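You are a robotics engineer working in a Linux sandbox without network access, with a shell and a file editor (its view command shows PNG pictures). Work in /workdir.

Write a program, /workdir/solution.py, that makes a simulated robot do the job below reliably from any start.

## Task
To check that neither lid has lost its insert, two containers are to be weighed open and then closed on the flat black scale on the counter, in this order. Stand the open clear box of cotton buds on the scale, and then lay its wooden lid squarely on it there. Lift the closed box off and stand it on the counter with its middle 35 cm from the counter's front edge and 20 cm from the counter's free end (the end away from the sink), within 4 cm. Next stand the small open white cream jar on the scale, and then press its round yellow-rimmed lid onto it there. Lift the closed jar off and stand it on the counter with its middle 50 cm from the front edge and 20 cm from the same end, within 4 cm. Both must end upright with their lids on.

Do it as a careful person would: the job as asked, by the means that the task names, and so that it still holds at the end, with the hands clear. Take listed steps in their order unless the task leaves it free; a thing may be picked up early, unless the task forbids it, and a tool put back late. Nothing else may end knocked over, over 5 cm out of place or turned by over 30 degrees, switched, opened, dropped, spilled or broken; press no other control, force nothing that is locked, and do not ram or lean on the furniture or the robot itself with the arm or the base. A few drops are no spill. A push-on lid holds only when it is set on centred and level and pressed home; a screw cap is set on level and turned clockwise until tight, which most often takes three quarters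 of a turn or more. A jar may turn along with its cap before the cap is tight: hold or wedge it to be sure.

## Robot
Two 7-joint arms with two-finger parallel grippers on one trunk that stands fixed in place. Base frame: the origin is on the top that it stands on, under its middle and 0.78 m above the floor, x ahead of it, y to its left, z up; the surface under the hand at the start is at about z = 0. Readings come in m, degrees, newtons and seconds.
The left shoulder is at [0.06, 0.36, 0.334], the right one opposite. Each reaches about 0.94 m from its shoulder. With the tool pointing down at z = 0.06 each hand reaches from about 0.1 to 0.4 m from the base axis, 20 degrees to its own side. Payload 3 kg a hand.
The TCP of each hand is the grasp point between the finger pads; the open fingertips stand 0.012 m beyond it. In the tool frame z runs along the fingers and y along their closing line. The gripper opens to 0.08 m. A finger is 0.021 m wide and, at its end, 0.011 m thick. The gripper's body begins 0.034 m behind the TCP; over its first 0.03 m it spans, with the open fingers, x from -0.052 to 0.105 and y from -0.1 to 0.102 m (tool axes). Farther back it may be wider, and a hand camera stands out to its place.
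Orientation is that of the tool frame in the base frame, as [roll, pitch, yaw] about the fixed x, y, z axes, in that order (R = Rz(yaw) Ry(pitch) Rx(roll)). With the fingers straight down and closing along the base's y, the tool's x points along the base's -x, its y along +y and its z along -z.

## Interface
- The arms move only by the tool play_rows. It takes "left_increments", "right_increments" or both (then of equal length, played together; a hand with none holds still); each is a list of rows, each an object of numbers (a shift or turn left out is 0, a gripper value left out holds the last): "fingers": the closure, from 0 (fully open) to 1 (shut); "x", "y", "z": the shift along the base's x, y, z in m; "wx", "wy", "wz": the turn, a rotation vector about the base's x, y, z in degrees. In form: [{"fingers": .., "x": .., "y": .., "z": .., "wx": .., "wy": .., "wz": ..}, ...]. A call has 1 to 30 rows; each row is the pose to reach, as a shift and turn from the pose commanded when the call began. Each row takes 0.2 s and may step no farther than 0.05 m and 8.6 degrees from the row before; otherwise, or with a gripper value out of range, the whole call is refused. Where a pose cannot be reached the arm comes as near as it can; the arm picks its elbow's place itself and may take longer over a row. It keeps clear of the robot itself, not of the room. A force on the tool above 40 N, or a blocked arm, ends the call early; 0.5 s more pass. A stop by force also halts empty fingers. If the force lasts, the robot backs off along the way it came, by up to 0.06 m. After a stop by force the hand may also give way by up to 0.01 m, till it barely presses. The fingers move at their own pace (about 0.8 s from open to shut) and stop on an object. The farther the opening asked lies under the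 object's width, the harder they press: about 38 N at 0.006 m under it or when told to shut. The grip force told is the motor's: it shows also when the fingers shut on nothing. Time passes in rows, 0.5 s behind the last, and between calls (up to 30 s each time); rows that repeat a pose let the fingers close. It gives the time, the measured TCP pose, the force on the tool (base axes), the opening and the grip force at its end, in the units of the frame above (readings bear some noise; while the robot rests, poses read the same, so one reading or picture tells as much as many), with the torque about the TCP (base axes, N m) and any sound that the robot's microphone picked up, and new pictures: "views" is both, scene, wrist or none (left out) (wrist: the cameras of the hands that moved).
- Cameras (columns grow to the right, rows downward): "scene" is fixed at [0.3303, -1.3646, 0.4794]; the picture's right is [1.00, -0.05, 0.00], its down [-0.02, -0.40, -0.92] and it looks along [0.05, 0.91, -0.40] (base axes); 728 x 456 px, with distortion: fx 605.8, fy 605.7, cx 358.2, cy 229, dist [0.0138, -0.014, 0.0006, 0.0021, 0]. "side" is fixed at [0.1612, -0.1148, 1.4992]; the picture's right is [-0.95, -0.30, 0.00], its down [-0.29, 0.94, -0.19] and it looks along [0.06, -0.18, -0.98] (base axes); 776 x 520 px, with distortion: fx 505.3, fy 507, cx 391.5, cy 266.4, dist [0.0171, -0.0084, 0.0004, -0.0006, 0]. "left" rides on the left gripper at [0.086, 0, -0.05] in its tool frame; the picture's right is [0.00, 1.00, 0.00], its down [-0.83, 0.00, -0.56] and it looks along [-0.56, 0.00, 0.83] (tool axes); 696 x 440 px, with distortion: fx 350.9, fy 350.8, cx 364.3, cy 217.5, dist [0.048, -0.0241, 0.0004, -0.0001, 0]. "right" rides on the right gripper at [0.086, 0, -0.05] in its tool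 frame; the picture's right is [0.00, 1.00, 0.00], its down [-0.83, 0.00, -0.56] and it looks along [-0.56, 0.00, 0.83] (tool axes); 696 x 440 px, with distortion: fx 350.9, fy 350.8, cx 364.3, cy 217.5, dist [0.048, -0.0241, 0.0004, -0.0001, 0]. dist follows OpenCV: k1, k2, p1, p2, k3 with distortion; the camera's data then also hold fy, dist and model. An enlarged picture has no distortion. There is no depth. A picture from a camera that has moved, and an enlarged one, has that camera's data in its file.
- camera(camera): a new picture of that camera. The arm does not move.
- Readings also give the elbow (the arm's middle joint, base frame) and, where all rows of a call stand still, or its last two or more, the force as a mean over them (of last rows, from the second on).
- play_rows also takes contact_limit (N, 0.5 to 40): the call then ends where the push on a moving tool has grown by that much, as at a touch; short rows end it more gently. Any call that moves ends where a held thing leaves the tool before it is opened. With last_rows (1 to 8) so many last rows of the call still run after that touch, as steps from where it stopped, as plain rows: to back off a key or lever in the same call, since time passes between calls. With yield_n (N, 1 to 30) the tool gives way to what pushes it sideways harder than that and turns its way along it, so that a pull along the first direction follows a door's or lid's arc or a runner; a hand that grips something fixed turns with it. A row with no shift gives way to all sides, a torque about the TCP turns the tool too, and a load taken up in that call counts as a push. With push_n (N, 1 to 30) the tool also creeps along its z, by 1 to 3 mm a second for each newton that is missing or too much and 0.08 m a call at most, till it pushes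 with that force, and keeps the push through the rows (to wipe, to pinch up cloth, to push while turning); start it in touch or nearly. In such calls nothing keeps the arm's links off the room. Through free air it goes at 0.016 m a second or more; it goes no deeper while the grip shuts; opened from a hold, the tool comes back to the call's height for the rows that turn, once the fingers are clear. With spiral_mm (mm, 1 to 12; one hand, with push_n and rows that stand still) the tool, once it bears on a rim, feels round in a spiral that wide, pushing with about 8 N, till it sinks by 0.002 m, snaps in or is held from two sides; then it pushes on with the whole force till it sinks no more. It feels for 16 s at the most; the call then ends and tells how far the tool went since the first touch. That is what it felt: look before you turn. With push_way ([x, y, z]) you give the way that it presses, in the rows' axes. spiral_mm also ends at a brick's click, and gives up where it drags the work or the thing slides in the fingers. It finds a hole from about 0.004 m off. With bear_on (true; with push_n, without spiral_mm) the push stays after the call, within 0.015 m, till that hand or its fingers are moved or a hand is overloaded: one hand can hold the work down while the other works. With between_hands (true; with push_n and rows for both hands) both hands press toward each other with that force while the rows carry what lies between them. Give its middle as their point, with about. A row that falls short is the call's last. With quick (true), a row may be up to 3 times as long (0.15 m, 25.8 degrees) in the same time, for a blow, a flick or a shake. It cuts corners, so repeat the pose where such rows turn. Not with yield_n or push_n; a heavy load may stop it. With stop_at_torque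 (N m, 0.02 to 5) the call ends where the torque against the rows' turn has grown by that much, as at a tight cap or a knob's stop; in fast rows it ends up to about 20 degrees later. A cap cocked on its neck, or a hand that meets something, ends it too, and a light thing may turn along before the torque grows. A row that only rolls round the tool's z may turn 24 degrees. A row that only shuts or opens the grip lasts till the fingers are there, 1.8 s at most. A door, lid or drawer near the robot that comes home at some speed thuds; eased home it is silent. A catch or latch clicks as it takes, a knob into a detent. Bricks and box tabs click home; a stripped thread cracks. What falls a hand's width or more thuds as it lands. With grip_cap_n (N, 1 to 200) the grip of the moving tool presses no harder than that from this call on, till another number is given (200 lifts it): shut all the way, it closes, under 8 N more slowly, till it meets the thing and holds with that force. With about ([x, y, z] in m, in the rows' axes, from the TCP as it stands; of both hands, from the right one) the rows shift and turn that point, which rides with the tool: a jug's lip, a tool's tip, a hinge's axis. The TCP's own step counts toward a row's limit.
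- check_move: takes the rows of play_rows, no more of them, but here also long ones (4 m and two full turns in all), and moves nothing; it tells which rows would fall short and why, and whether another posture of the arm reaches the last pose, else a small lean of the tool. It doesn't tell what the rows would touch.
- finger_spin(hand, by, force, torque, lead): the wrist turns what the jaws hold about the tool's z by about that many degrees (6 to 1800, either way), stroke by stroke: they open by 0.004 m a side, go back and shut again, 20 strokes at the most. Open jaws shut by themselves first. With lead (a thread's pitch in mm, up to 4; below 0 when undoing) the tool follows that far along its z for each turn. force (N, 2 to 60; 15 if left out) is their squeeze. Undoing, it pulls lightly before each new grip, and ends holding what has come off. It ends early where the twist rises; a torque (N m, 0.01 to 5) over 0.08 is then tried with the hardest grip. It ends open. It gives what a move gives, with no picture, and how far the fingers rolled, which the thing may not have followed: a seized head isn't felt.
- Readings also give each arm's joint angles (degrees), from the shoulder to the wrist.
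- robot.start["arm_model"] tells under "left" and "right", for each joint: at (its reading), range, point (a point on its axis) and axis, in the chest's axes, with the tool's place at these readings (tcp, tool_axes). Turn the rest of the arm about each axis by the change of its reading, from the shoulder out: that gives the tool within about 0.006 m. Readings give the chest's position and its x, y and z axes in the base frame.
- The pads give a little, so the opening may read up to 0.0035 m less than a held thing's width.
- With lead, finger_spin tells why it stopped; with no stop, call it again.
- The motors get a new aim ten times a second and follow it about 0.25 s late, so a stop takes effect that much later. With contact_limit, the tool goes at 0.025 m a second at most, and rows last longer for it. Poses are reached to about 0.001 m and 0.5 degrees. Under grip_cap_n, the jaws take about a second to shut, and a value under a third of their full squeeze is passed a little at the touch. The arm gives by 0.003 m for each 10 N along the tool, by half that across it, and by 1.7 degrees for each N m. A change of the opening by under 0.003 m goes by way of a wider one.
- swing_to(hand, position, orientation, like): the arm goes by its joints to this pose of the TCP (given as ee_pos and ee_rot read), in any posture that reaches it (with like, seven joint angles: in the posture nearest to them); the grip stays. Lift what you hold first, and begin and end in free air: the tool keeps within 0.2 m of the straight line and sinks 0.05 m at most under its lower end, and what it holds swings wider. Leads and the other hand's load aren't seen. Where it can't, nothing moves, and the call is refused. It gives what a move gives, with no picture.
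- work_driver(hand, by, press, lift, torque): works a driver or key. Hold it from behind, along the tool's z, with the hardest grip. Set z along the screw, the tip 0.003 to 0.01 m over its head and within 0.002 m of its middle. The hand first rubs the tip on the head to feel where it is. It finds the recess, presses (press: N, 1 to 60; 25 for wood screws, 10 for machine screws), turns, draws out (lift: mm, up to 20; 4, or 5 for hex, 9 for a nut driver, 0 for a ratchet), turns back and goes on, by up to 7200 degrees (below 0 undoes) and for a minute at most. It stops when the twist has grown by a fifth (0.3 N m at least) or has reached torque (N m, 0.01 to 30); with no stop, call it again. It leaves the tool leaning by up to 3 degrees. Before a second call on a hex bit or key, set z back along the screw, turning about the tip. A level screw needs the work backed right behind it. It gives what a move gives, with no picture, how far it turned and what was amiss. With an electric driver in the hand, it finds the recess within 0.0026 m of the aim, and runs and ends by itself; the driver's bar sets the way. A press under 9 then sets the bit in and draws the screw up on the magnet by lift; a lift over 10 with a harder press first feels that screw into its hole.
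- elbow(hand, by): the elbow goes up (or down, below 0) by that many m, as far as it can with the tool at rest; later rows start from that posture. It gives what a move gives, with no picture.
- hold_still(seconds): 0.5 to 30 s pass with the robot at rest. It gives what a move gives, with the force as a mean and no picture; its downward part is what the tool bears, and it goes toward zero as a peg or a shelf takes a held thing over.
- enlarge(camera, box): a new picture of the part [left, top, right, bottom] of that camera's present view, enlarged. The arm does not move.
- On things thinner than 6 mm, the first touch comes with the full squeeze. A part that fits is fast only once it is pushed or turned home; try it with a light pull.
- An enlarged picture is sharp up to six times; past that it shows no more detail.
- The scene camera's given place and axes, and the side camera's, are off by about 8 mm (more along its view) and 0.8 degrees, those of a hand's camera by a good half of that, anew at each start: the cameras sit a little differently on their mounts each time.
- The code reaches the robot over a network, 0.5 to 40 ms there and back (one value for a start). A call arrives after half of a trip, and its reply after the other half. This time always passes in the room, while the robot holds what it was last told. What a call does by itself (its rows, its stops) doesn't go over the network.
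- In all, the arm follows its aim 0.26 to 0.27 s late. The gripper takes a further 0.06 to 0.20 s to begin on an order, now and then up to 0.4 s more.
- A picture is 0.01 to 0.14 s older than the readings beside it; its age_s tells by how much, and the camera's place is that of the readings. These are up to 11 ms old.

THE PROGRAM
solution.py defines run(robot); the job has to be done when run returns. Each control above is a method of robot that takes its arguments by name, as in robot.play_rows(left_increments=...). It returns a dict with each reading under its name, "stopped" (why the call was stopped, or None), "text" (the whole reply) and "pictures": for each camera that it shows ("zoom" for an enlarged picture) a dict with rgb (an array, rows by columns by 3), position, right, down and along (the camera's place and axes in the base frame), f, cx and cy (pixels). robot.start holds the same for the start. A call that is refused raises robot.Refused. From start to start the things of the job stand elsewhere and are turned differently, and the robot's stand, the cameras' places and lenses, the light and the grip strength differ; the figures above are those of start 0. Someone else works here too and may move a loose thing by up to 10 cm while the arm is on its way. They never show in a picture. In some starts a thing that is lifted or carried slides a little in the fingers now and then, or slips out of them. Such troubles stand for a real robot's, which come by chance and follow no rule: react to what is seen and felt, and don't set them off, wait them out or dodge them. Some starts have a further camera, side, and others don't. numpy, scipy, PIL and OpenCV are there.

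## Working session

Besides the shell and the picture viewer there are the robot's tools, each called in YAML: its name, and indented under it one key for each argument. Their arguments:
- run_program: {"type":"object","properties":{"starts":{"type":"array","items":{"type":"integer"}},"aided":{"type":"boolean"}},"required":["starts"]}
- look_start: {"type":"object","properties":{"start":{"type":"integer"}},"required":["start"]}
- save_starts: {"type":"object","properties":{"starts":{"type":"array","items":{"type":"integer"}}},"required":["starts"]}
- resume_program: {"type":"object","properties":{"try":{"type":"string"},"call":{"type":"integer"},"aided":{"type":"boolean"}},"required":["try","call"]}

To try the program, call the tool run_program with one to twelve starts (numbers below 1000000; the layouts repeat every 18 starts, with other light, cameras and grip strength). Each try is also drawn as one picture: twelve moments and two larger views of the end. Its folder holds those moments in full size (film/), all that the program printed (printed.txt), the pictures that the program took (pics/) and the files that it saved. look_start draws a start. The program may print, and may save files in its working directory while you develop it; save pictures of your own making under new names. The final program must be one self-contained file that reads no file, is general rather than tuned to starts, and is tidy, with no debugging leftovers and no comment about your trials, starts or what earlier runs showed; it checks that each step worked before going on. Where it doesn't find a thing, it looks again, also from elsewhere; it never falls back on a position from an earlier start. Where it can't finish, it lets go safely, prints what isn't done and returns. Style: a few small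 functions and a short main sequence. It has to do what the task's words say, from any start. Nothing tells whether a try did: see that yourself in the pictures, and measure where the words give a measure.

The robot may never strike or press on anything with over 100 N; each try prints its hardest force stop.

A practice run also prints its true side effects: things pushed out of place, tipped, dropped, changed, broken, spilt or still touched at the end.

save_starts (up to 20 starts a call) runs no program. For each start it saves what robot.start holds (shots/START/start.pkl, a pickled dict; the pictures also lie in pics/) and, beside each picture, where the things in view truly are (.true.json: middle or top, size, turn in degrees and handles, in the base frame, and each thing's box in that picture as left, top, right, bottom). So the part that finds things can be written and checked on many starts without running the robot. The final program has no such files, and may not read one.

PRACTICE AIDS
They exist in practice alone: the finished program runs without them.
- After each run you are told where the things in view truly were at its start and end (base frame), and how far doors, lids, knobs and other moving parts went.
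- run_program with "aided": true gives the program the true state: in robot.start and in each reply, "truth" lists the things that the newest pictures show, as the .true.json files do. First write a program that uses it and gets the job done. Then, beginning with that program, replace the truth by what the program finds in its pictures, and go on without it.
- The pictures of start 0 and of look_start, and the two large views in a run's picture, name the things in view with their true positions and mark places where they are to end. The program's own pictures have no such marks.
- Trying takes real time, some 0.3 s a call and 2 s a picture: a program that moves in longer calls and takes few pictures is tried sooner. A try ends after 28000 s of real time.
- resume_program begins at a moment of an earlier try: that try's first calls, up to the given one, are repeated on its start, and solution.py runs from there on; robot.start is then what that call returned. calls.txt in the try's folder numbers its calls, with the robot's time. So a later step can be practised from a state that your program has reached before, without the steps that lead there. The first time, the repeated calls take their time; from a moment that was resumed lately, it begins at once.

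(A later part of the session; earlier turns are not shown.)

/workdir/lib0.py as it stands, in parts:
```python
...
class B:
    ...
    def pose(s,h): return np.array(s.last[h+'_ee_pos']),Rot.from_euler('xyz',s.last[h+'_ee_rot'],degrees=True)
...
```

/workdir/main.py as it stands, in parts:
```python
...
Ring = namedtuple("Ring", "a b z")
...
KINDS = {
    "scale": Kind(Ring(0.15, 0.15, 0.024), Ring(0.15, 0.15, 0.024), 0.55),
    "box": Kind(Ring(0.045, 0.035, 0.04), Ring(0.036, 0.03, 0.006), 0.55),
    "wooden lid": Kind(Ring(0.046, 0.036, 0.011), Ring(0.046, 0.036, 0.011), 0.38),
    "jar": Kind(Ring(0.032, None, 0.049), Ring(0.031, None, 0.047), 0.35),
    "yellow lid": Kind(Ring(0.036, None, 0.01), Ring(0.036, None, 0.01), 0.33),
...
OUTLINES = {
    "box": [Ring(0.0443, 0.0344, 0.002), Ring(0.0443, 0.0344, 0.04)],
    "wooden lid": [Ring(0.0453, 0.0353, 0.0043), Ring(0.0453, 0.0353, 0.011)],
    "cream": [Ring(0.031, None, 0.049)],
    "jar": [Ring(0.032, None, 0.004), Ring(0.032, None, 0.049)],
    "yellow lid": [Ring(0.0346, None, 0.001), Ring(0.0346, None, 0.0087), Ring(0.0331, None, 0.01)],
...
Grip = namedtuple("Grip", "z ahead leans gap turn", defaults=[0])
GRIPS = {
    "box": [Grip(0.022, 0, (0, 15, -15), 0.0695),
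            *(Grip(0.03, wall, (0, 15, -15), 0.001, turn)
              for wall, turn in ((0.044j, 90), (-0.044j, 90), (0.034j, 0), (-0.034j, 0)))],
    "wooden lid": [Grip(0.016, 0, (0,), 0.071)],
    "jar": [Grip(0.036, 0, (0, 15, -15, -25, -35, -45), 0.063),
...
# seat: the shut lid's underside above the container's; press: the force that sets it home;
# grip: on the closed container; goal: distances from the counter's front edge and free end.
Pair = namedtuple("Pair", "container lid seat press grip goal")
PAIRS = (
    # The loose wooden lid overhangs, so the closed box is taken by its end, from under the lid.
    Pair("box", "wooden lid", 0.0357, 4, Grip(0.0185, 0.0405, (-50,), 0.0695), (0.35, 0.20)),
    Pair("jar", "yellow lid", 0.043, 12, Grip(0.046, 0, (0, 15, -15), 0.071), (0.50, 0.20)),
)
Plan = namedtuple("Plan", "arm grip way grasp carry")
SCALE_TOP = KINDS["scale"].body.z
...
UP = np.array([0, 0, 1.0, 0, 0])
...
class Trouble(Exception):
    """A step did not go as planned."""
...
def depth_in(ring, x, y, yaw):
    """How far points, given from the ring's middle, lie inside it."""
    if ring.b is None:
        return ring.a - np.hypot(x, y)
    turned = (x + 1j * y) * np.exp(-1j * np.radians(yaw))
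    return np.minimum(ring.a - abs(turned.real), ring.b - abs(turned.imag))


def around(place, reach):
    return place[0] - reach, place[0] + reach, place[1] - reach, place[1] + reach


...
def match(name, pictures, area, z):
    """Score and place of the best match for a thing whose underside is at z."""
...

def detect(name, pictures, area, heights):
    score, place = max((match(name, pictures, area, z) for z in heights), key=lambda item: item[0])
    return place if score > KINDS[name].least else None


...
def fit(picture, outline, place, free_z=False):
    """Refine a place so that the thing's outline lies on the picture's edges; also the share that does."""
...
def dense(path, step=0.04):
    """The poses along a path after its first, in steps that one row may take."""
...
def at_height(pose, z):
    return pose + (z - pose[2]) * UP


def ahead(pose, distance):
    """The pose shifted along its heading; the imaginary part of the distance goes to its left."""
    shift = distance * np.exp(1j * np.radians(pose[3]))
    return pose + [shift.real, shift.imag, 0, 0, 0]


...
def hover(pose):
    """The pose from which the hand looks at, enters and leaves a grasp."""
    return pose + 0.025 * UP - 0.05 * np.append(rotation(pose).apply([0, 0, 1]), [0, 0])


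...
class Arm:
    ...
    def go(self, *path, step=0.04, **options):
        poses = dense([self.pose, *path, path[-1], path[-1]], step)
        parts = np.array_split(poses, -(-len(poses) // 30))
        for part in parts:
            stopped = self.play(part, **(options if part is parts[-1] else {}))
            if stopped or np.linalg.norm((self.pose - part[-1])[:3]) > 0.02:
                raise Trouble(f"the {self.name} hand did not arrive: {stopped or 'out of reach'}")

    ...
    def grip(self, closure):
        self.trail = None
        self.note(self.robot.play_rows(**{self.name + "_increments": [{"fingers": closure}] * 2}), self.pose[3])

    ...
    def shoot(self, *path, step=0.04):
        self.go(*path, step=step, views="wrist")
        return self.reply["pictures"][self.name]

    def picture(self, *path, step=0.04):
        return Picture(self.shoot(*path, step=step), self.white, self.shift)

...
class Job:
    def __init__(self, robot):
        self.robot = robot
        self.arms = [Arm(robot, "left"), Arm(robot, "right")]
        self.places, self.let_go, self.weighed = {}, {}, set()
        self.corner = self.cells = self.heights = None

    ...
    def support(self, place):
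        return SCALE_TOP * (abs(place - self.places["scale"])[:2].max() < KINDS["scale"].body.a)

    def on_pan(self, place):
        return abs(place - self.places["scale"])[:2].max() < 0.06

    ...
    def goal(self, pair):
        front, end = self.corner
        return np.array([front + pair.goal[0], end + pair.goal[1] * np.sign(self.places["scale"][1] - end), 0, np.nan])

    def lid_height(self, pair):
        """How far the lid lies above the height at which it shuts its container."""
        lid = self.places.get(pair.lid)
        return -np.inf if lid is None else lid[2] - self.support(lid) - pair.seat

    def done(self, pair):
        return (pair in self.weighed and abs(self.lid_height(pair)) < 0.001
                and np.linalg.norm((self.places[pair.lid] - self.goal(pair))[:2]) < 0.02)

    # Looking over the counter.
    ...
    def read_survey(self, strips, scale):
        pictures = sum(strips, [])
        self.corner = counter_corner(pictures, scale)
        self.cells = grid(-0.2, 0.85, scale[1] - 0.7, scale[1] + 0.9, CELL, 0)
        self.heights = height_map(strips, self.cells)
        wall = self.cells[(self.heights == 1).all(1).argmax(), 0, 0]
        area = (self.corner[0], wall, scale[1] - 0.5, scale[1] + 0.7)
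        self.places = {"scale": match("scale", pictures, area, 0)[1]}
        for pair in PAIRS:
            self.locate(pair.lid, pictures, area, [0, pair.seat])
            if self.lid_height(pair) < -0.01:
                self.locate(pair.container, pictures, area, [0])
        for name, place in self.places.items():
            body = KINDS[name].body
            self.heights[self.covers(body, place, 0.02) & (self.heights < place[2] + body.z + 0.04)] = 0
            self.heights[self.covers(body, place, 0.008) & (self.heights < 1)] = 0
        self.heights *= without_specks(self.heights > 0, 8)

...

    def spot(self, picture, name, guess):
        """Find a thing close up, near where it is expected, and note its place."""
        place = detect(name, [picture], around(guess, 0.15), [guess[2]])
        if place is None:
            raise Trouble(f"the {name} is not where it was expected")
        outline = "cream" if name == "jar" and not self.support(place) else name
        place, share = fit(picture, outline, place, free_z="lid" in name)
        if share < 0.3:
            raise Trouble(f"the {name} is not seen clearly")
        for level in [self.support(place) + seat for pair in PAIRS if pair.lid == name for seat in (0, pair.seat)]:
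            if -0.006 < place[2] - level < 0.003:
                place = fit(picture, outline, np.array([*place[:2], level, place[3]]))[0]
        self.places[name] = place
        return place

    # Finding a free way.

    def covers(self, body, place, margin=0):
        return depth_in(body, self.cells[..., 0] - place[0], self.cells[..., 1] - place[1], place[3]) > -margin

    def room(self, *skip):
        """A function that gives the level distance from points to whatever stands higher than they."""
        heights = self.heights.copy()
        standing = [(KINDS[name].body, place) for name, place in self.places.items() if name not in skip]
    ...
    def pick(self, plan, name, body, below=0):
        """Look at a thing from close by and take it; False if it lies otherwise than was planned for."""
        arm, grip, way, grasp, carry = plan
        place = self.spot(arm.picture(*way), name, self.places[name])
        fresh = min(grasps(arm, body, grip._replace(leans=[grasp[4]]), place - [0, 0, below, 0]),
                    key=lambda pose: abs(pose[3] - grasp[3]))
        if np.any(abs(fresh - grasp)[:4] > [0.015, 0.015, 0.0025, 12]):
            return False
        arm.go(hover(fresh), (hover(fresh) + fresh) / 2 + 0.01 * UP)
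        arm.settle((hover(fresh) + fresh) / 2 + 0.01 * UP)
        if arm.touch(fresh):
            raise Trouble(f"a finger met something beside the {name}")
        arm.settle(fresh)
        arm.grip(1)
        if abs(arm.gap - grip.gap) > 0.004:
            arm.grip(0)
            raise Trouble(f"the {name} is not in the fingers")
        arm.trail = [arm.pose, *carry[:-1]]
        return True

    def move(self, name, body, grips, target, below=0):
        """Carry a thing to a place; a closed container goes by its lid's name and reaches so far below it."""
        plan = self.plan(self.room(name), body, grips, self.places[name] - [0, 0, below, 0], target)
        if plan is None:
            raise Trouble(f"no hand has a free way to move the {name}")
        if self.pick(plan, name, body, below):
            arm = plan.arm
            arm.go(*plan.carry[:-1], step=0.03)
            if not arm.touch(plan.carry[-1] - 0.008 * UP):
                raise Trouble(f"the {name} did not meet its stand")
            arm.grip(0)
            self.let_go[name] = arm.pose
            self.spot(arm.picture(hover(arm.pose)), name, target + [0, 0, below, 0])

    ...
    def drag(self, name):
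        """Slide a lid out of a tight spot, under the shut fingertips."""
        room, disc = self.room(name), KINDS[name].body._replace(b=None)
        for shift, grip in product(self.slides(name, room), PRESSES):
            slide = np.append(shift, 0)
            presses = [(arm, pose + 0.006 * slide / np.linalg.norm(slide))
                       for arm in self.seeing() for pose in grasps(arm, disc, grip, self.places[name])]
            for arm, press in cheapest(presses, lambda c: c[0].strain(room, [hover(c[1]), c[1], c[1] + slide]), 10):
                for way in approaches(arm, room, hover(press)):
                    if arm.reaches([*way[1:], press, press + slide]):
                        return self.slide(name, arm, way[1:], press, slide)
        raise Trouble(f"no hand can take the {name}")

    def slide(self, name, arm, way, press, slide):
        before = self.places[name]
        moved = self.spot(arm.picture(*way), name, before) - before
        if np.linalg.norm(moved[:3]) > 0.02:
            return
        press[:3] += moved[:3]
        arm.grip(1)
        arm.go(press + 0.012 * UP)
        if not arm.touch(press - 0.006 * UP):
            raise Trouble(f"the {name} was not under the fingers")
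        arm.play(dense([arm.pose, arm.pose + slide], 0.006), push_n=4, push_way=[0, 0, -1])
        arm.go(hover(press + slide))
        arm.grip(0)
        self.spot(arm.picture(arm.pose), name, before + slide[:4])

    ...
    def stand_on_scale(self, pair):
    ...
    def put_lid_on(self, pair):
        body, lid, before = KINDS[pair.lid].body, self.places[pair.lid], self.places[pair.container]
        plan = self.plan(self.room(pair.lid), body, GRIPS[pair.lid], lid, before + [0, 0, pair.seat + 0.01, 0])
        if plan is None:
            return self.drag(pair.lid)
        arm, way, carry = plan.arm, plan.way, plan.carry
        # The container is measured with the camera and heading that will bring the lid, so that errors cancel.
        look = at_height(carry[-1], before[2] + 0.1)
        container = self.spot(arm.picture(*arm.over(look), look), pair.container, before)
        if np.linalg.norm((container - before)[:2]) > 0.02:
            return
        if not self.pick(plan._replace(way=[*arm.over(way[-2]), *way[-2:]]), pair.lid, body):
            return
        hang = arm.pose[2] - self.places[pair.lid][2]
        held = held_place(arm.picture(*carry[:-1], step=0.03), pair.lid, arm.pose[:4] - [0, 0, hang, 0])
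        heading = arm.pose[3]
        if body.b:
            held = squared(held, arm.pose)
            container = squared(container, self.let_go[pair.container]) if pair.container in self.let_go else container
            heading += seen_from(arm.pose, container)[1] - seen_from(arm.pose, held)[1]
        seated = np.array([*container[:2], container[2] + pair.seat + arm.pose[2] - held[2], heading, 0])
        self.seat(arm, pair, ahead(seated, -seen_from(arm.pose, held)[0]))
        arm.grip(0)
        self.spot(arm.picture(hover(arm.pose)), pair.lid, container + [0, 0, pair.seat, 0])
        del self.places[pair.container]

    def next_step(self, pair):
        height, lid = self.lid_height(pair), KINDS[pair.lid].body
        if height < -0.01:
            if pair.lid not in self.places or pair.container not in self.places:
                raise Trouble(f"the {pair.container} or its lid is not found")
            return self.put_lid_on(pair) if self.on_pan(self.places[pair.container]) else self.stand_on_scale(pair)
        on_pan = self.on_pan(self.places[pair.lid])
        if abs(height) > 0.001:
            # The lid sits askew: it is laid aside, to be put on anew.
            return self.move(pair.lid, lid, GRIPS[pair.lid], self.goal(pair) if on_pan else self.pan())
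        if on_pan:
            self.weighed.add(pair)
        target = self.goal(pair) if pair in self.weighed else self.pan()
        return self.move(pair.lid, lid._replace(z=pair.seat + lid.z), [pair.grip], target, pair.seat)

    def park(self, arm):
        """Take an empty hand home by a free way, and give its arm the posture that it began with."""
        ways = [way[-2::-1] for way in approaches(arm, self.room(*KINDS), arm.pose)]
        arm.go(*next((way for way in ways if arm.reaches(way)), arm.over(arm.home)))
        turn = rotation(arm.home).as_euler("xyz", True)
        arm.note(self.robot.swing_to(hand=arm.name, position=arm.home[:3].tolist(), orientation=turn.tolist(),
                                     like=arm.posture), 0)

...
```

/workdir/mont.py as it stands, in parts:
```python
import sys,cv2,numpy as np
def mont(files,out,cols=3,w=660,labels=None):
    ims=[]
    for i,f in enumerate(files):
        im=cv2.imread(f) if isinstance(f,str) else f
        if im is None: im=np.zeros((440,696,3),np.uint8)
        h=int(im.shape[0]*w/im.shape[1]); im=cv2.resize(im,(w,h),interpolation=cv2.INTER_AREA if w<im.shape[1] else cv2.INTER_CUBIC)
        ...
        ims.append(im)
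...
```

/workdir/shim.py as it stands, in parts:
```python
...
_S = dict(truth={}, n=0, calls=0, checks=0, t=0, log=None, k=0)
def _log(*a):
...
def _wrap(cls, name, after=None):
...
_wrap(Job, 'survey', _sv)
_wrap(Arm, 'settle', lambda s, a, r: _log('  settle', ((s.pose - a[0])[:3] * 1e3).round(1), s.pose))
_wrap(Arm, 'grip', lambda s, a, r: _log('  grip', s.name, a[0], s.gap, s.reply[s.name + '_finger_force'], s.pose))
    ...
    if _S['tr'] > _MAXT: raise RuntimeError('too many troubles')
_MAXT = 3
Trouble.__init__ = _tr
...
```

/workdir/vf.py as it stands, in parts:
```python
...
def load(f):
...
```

```bash
cd /workdir; cat > t14.py <<'E'
import glob,sys,numpy as np,pickle
import main as M
from vf import load
R=M.Ring
D=[load(f) for f in sorted(glob.glob('runs/01[0-4]_start*/fit*.pkl')) if pickle.load(open(f,'rb'))['outline']=='jar']
D=[d for d in D if d['true'] is not None]
print(len(D))
for rb,zb,rt,zt in ((0.032,0.004,0.032,0.049),(0.031,0.004,0.032,0.049),(0.0315,0.004,0.0315,0.049),(0.031,0.002,0.0315,0.049),(0.031,0.006,0.0315,0.049),(0.031,0.004,0.031,0.049),(0.0305,0.002,0.031,0.049),(0.0315,0.006,0.0315,0.048),(0.031,0.006,0.0315,0.048),(0.030,0.002,0.0315,0.0485)):
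    M.OUTLINES['jar']=[R(rb,None,zb),R(rt,None,zt)]
    E=[];S=[]
    for x in D:
        p,s=M.fit(x['p'],'jar',x['true']); e=(p-x['true'])[:3]*1e3
        h=-x['p'].axes[1][:2]; h=-h/np.linalg.norm(h); E.append(e[:2]@h); S.append(s)
    print(rb,zb,rt,zt,'along',np.mean(E).round(2),np.std(E).round(2),'share',np.min(S).round(2),np.median(S).round(2))
E
time python t14.py; python vf.py 0.8 014:40:29 014:40:19
```

```text
26
0.032 0.004 0.032 0.049 along 0.94 0.58 share 0.57 0.8
0.031 0.004 0.032 0.049 along 0.83 0.74 share 0.7 0.92
0.0315 0.004 0.0315 0.049 along 1.05 0.79 share 0.56 0.79
0.031 0.002 0.0315 0.049 along 0.89 0.63 share 0.56 0.75
0.031 0.006 0.0315 0.049 along 0.98 0.7 share 0.56 0.84
0.031 0.004 0.031 0.049 along 1.77 0.76 share 0.41 0.59
0.0305 0.002 0.031 0.049 along 1.75 0.83 share 0.41 0.59
0.0315 0.006 0.0315 0.048 along 1.65 0.95 share 0.0 0.59
0.031 0.006 0.0315 0.048 along 1.62 0.99 share 0.0 0.53
0.03 0.002 0.0315 0.0485 along 1.22 0.84 share 0.04 0.61
real	0m15.474s
user	0m13.041s
sys	0m2.507s
```

View /workdir/v/m.png

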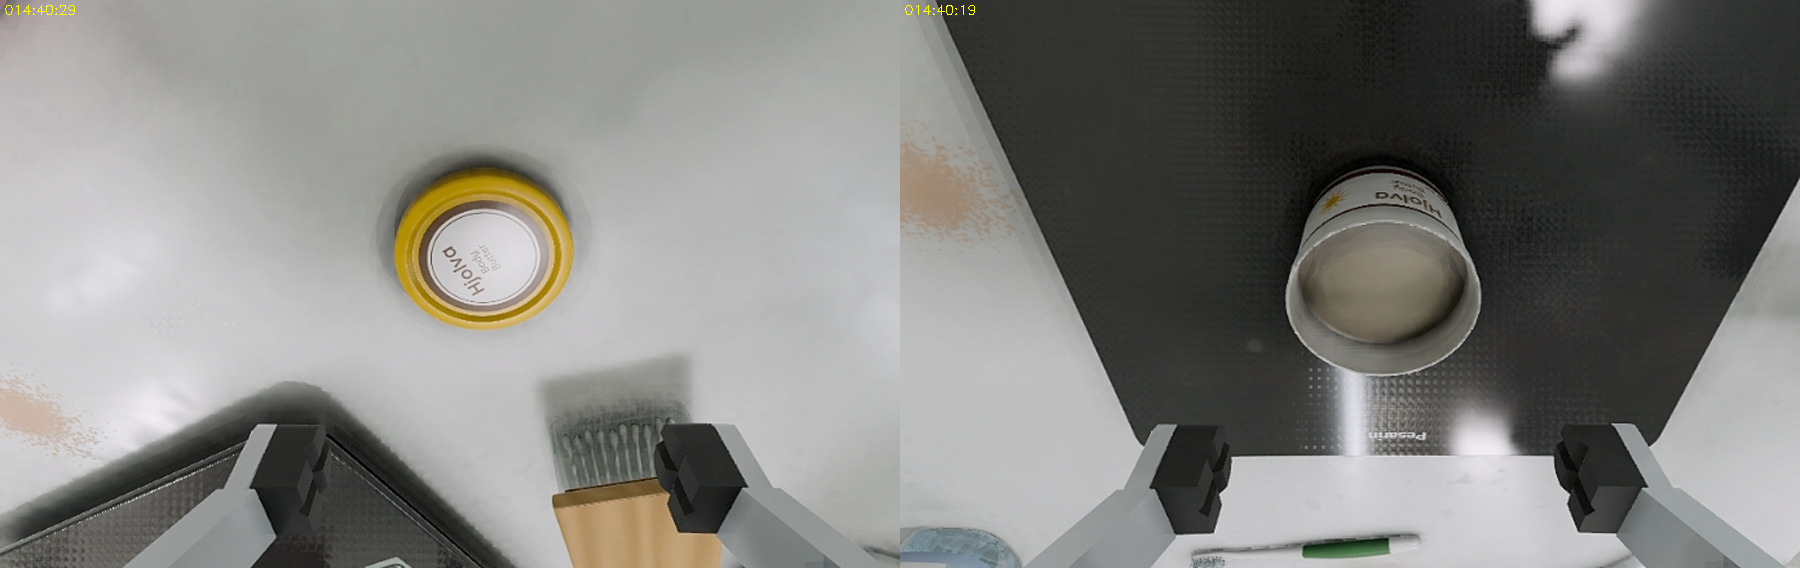

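```bash
cd /workdir; sed -i 's/^for rb,zb,rt,zt in .*/for rb,zb,rt,zt in [(rb,zb,rt,zt) for rt,zt in ((0.032,0.049),(0.0322,0.049),(0.032,0.05),(0.0325,0.049)) for rb,zb in ((0.031,0.004),(0.031,0.006),(0.031,0.008),(0.0305,0.005))]:/' t14.py; python t14.py
```

```text
26
0.031 0.004 0.032 0.049 along 0.83 0.74 share 0.7 0.92
0.031 0.006 0.032 0.049 along 0.89 0.64 share 0.86 0.97
0.031 0.008 0.032 0.049 along 0.68 0.61 share 0.86 0.98
0.0305 0.005 0.032 0.049 along 0.79 0.64 share 0.86 0.96
0.031 0.004 0.0322 0.049 along 0.77 0.77 share 0.7 0.9
0.031 0.006 0.0322 0.049 along 0.86 0.67 share 0.72 0.97
0.031 0.008 0.0322 0.049 along 0.68 0.63 share 0.8 0.99
0.0305 0.005 0.0322 0.049 along 0.75 0.65 share 0.81 0.95
0.031 0.004 0.032 0.05 along 0.22 0.66 share 0.64 0.85
0.031 0.006 0.032 0.05 along 0.16 0.74 share 0.58 0.87
0.031 0.008 0.032 0.05 along 0.37 0.7 share 0.57 0.96
0.0305 0.005 0.032 0.05 along 0.15 0.86 share 0.67 0.91
0.031 0.004 0.0325 0.049 along 0.58 0.64 share 0.5 0.84
0.031 0.006 0.0325 0.049 along 0.81 0.74 share 0.58 0.92
0.031 0.008 0.0325 0.049 along 0.61 0.64 share 0.59 0.93
0.0305 0.005 0.0325 0.049 along 0.67 0.71 share 0.67 0.91
```

```bash
cd /workdir; cp main.py main_v3.py; python - <<'E'
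import re
s=open('main.py').read()
def rep(a,b):
    global s
    assert s.count(a)==1,(s.count(a),a)
    s=s.replace(a,b)
rep('"jar": [Ring(0.032, None, 0.004), Ring(0.032, None, 0.049)],','"jar": [Ring(0.031, None, 0.008), Ring(0.032, None, 0.049)],')
rep('''# grip: on the closed container; goal: distances from the counter's front edge and free end.
Pair = namedtuple("Pair", "container lid seat press grip goal")
PAIRS = (
    # The loose wooden lid overhangs, so the closed box is taken by its end, from under the lid.
    Pair("box", "wooden lid", 0.0357, 4, Grip(0.0185, 0.0405, (-50,), 0.0695), (0.35, 0.20)),
    Pair("jar", "yellow lid", 0.043, 12, Grip(0.046, 0, (0, 15, -15), 0.071), (0.50, 0.20)),
)
''','''# snaps: the lid then holds; grip: on the closed container; goal: from the front edge and the free end.
Pair = namedtuple("Pair", "container lid seat press snaps grip goal")
PAIRS = (
    # The loose wooden lid overhangs, so the closed box is taken by its end, from under the lid.
    Pair("box", "wooden lid", 0.0357, 4, False, Grip(0.0185, 0.0405, (-50,), 0.0695), (0.35, 0.20)),
    Pair("jar", "yellow lid", 0.043, 12, True, Grip(0.046, 0, (0, 15, -15), 0.071), (0.50, 0.20)),
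)
SEATS = {pair.lid: pair.seat for pair in PAIRS}
''')
rep('''def detect(name, pictures, area, heights):
    score, place = max((match(name, pictures, area, z) for z in heights), key=lambda item: item[0])
    return place if score > KINDS[name].least else None
''','''def detect(name, pictures, area, heights, demand=1.0):
    score, place = max((match(name, pictures, area, z) for z in heights), key=lambda item: item[0])
    return place if score > demand * KINDS[name].least else None
''')
rep('''        self.places, self.let_go, self.weighed = {}, {}, set()
''','''        self.places, self.let_go = {}, {}
        self.pressed, self.tilted = set(), set()
''')
rep('''    def lid_height(self, pair):
        """How far the lid lies above the height at which it shuts its container."""
        lid = self.places.get(pair.lid)
        return -np.inf if lid is None else lid[2] - self.support(lid) - pair.seat

    def done(self, pair):
        return (pair in self.weighed and abs(self.lid_height(pair)) < 0.001
                and np.linalg.norm((self.places[pair.lid] - self.goal(pair))[:2]) < 0.02)
''','''    def spare_place(self):
        room = self.room()
        return max((self.goal(pair) + [x, 0, 0, 0] for pair in PAIRS for x in (0, 0.12)),
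                   key=lambda place: room(place[:3]))

    def covered(self, pair):
        """Whether the lid lies on top of its container, well or badly."""
        lid, container = self.places.get(pair.lid), self.places.get(pair.container)
        if lid is None or container is None:
            return lid is not None and lid[2] > self.support(lid) + pair.seat / 2
        return depth_in(KINDS[pair.container].body, *(lid - container)[:2], container[3]) > 0

    def shut(self, pair):
        """Whether the lid was felt going home on the scale, and is seen to be still on."""
        return pair.lid in self.pressed and self.covered(pair) and (pair.snaps or pair.lid not in self.tilted)

    def done(self, pair):
        return self.shut(pair) and np.linalg.norm((self.places[pair.lid] - self.goal(pair))[:2]) < 0.02
''')
rep('''            if self.lid_height(pair) < -0.01:
''','''            if not self.shut(pair):
''')
a=s.index('    def spot(self'); b=s.index('    # Finding a free way.')
s=s[:a]+'''    def spot(self, picture, name, guess):
        """Find a thing close up, near where it is expected, and note its place and whether it is tilted."""
        place = detect(name, [picture], around(guess, 0.15), [guess[2]], 0.6)
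        if place is None:
            raise Trouble(f"the {name} is not where it was expected")
        floor = self.support(place)
        outline = "cream" if name == "jar" and not floor else name
        for _ in range(2):
            place, share = fit(picture, outline, place, free_z=name in SEATS)
        level = min(floor, floor + SEATS.get(name, 0), key=lambda z: abs(z - place[2]))
        # A loose lid that is caught on the rim stands hardly higher, but its outline fits less well.
        if abs(place[2] - level) < 0.003 and share > (0.85 if name == "wooden lid" and level > floor else 0.4):
            self.tilted.discard(name)
            place = fit(picture, outline, at_height(place, level))[0]
        elif np.linalg.norm((place - guess)[:2]) < 0.035:
            self.tilted.add(name)
        else:
            raise Trouble(f"the {name} is not seen clearly")
        self.places[name] = place
        return place

'''+s[b:]
rep('''    return pose + (z - pose[2]) * UP
''','''    return np.array([*pose[:2], z, *pose[3:]])
''')
rep('''        arm, grip, way, grasp, carry = plan
''','''        arm, grip, way, grasp, carry = plan
        was_tilted = name in self.tilted
''')
rep('''        if np.any(abs(fresh - grasp)[:4] > [0.015, 0.015, 0.0025, 12]):
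''','''        if np.any(abs(fresh - grasp)[:4] > [0.015, 0.015, 0.008, 12]) or was_tilted != (name in self.tilted):
''')
rep('''                raise Trouble(f"the {name} did not meet its stand")
''','''                self.pressed.discard(name)
                raise Trouble(f"the {name} did not meet its stand")
''')
rep('''        room, disc = self.room(name), KINDS[name].body._replace(b=None)
''','''        self.places[name][2] = self.support(self.places[name])
        room, disc = self.room(name), KINDS[name].body._replace(b=None)
''')
rep('''"""Slide a lid out of a tight spot, under the shut fingertips."""''','''"""Slide a lid out of a tight spot, or off what it leans on, under the shut fingertips."""''')
rep('''        if np.linalg.norm(moved[:3]) > 0.02:
            return
        press[:3] += moved[:3]
        arm.grip(1)
        arm.go(press + 0.012 * UP)
''','''        if np.linalg.norm(moved[:2]) > 0.02:
            return
        press[:2] += moved[:2]
        arm.grip(1)
        arm.go(press + 0.04 * UP)
''')
rep('''        plan = self.plan(self.room(pair.lid), body, GRIPS[pair.lid], lid, before + [0, 0, pair.seat + 0.01, 0])
        if plan is None:
''','''        self.pressed.discard(pair.lid)
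        grips = [] if pair.lid in self.tilted else GRIPS[pair.lid]
        plan = self.plan(self.room(pair.lid), body, grips, lid, before + [0, 0, pair.seat + 0.01, 0])
        if plan is None:
''')
rep('''        arm.grip(0)
        self.spot(arm.picture(hover(arm.pose)), pair.lid, container + [0, 0, pair.seat, 0])
        del self.places[pair.container]
''','''        arm.grip(0)
        self.pressed.add(pair.lid)
        del self.places[pair.container]
        self.spot(arm.picture(hover(arm.pose)), pair.lid, container + [0, 0, pair.seat, 0])
''')
a=s.index('    def next_step(self'); b=s.index('    def park(self')
s=s[:a]+'''    def next_step(self, pair):
        lid = KINDS[pair.lid].body
        if self.shut(pair):
            self.move(pair.lid, lid._replace(z=pair.seat + lid.z), [pair.grip], self.goal(pair), pair.seat)
        elif self.covered(pair):
            self.move(pair.lid, lid, GRIPS[pair.lid], self.spare_place())
        elif pair.lid not in self.places or pair.container not in self.places:
            raise Trouble(f"the {pair.container} or its lid is not found")
        elif self.on_pan(self.places[pair.container]):
            self.put_lid_on(pair)
        else:
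            self.stand_on_scale(pair)

'''+s[b:]
open('main.py','w').write(s)

s=open('shim.py').read()
rep('def detect(name, pictures, area, heights):','def detect(name, pictures, area, heights, demand=1.0):')
rep("return place if score > KINDS[name].least else None","return place if score > demand * KINDS[name].least else None")
rep("_wrap(Arm, 'settle'","_wrap(Job, 'spot', lambda s, a, r: a[1] in s.tilted and _log('  TILTED', a[1]))\n_wrap(Arm, 'settle'")
rep("_MAXT = 3","_MAXT = 5")
open('shim.py','w').write(s)
E
python -c "import main"; python - <<'E'
import json,glob
for i in range(18):
    T={t['name']:t for f in glob.glob(f'/workdir/shots/{i}/pics/*.true.json') for t in (lambda j: j if isinstance(j,list) else j.get('things',j))(json.load(open(f)))}
    print(i,{k[-7:]:[round(x,3) for x in T[k]['centre'][:2]] for k in ('cotton bud box','cotton bud box lid','body butter jar','bathroom scale') if k in T})
E
```

```text
0 {'bud box': [0.472, -0.376], 'box lid': [0.625, -0.608], 'ter jar': [0.138, -0.136], 'm scale': [0.27, -0.59]}
1 {'bud box': [0.426, 0.226], 'box lid': [0.5, 0.092], 'ter jar': [0.017, 0.18]}
2 {'bud box': [0.475, 0.11], 'box lid': [0.643, -0.014], 'ter jar': [0.173, 0.153]}
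3 {'bud box': [0.475, -0.49], 'box lid': [0.631, -0.677], 'ter jar': [0.111, -0.226]}
4 {'bud box': [0.409, 0.175], 'box lid': [0.598, -0.003], 'ter jar': [0.198, 0.163]}
5 {'bud box': [0.475, 0.16], 'box lid': [0.537, 0.054], 'ter jar': [0.265, 0.18]}
6 {'bud box': [0.493, -0.383], 'box lid': [0.483, -0.549], 'ter jar': [0.054, -0.15], 'm scale': [0.27, -0.59]}
7 {'bud box': [0.475, 0.21], 'box lid': [0.599, 0.141], 'ter jar': [0.174, 0.247]}
8 {'bud box': [0.475, 0.11], 'box lid': [0.617, -0.025], 'ter jar': [0.074, 0.224]}
9 {'bud box': [0.475, 0.11], 'box lid': [0.618, 0.021], 'ter jar': [0.105, 0.222]}
10 {'bud box': [0.475, 0.11], 'box lid': [0.617, -0.058], 'ter jar': [0.159, 0.174]}
11 {'bud box': [0.468, 0.125], 'box lid': [0.491, -0.031], 'ter jar': [0.024, 0.136]}
12 {'bud box': [0.458, 0.214], 'box lid': [0.557, 0.047], 'ter jar': [0.04, 0.215]}
13 {'bud box': [0.494, 0.19], 'box lid': [0.489, 0.067], 'ter jar': [-0.014, 0.14]}
14 {'bud box': [0.483, 0.092], 'box lid': [0.605, -0.043], 'ter jar': [0.0, 0.219]}
15 {'bud box': [0.475, 0.21], 'box lid': [0.5, 0.054], 'ter jar': [0.213, 0.217]}
16 {'bud box': [0.489, 0.22], 'box lid': [0.643, 0.035], 'ter jar': [0.167, 0.222]}
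17 {'bud box': [0.475, 0.11], 'box lid': [0.609, -0.008], 'ter jar': [0.018, 0.173]}
```

```bash
cd /workdir; cat > variant.py <<'E'

_run2 = run
_DROPS = {(0.265, 0.18): [('wooden lid', 0, 'edge', 0.015), ('wooden lid', 0, 'mid', 0.062), ('yellow lid', 0, 'edge', 0.012), ('yellow lid', 0, 'mid', 0.05)],
          (0.213, 0.217): [('yellow lid', 0, 'edge', 0.022), ('wooden lid', 0, 'mid', 0.05), ('wooden lid', 0, 'edge', 0.03), ('yellow lid', 0, 'mid', 0.04)],
          (0.173, 0.153): [('box', 0, 'edge', 0.012), ('jar', 0, 'edge', 0.01)],
          (0.159, 0.174): [('wooden lid', 1, 'edge', 0.012), ('yellow lid', 1, 'edge', 0.01)],
          (0.111, -0.226): [('jar', 0, 'edge', 0.02), ('yellow lid', 1, 'edge', 0.02)],
          (0.174, 0.247): [('box', 0, 'edge', 0.025), ('wooden lid', 1, 'edge', 0.025)]}
def run(robot):
    global _MAXT
    at = {t['name']: np.array(t['centre'][:2]) for t in robot.start['truth'] if 'centre' in t}
    todo = next((v for k, v in _DROPS.items() if 'body butter jar' in at and np.linalg.norm(at['body butter jar'] - k) < 0.004), [])
    _MAXT = len(todo) + 5
    pick, go, now = Job.pick, Arm.go, {}
    def pick2(self, plan, name, body, below=0):
        r = pick(self, plan, name, body, below); now.update(job=self, name=name, closed=int(below > 0), grip=plan.grip); return r
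    def go2(self, *path, step=0.04, **o):
        if self.trail and step == 0.03:
            for d in todo:
                if d[:2] == (now['name'], now['closed']):
                    P = dense([self.pose, *path], 0.002); c = np.array([ahead(p, -now['grip'].ahead)[:2] for p in P]) - now['job'].places['scale'][:2]
                    m = (abs(c).max(1) - 0.15 if d[2] == 'edge' else np.linalg.norm(c, axis=1)) - d[3]
                    i = np.nonzero(m[1:] * m[:-1] <= 0)[0]
                    if len(i):
                        todo.remove(d); go(self, *P[:i[0]:12], P[i[0]]); self.grip(0)
                        self.shoot(self.pose + 0.05 * UP)
                        raise Trouble(f'let fall {d} now {_S["truth"].get(d[0], {}).get("centre")} tilt {_S["truth"].get(d[0], {}).get("tilt")}')
        return go(self, *path, step=step, **o)
    Job.pick, Arm.go = pick2, go2
    _run2(robot)
E
cat main.py shim.py variant.py > solution.py; python -c "import solution"
```

```text
(no output)
```

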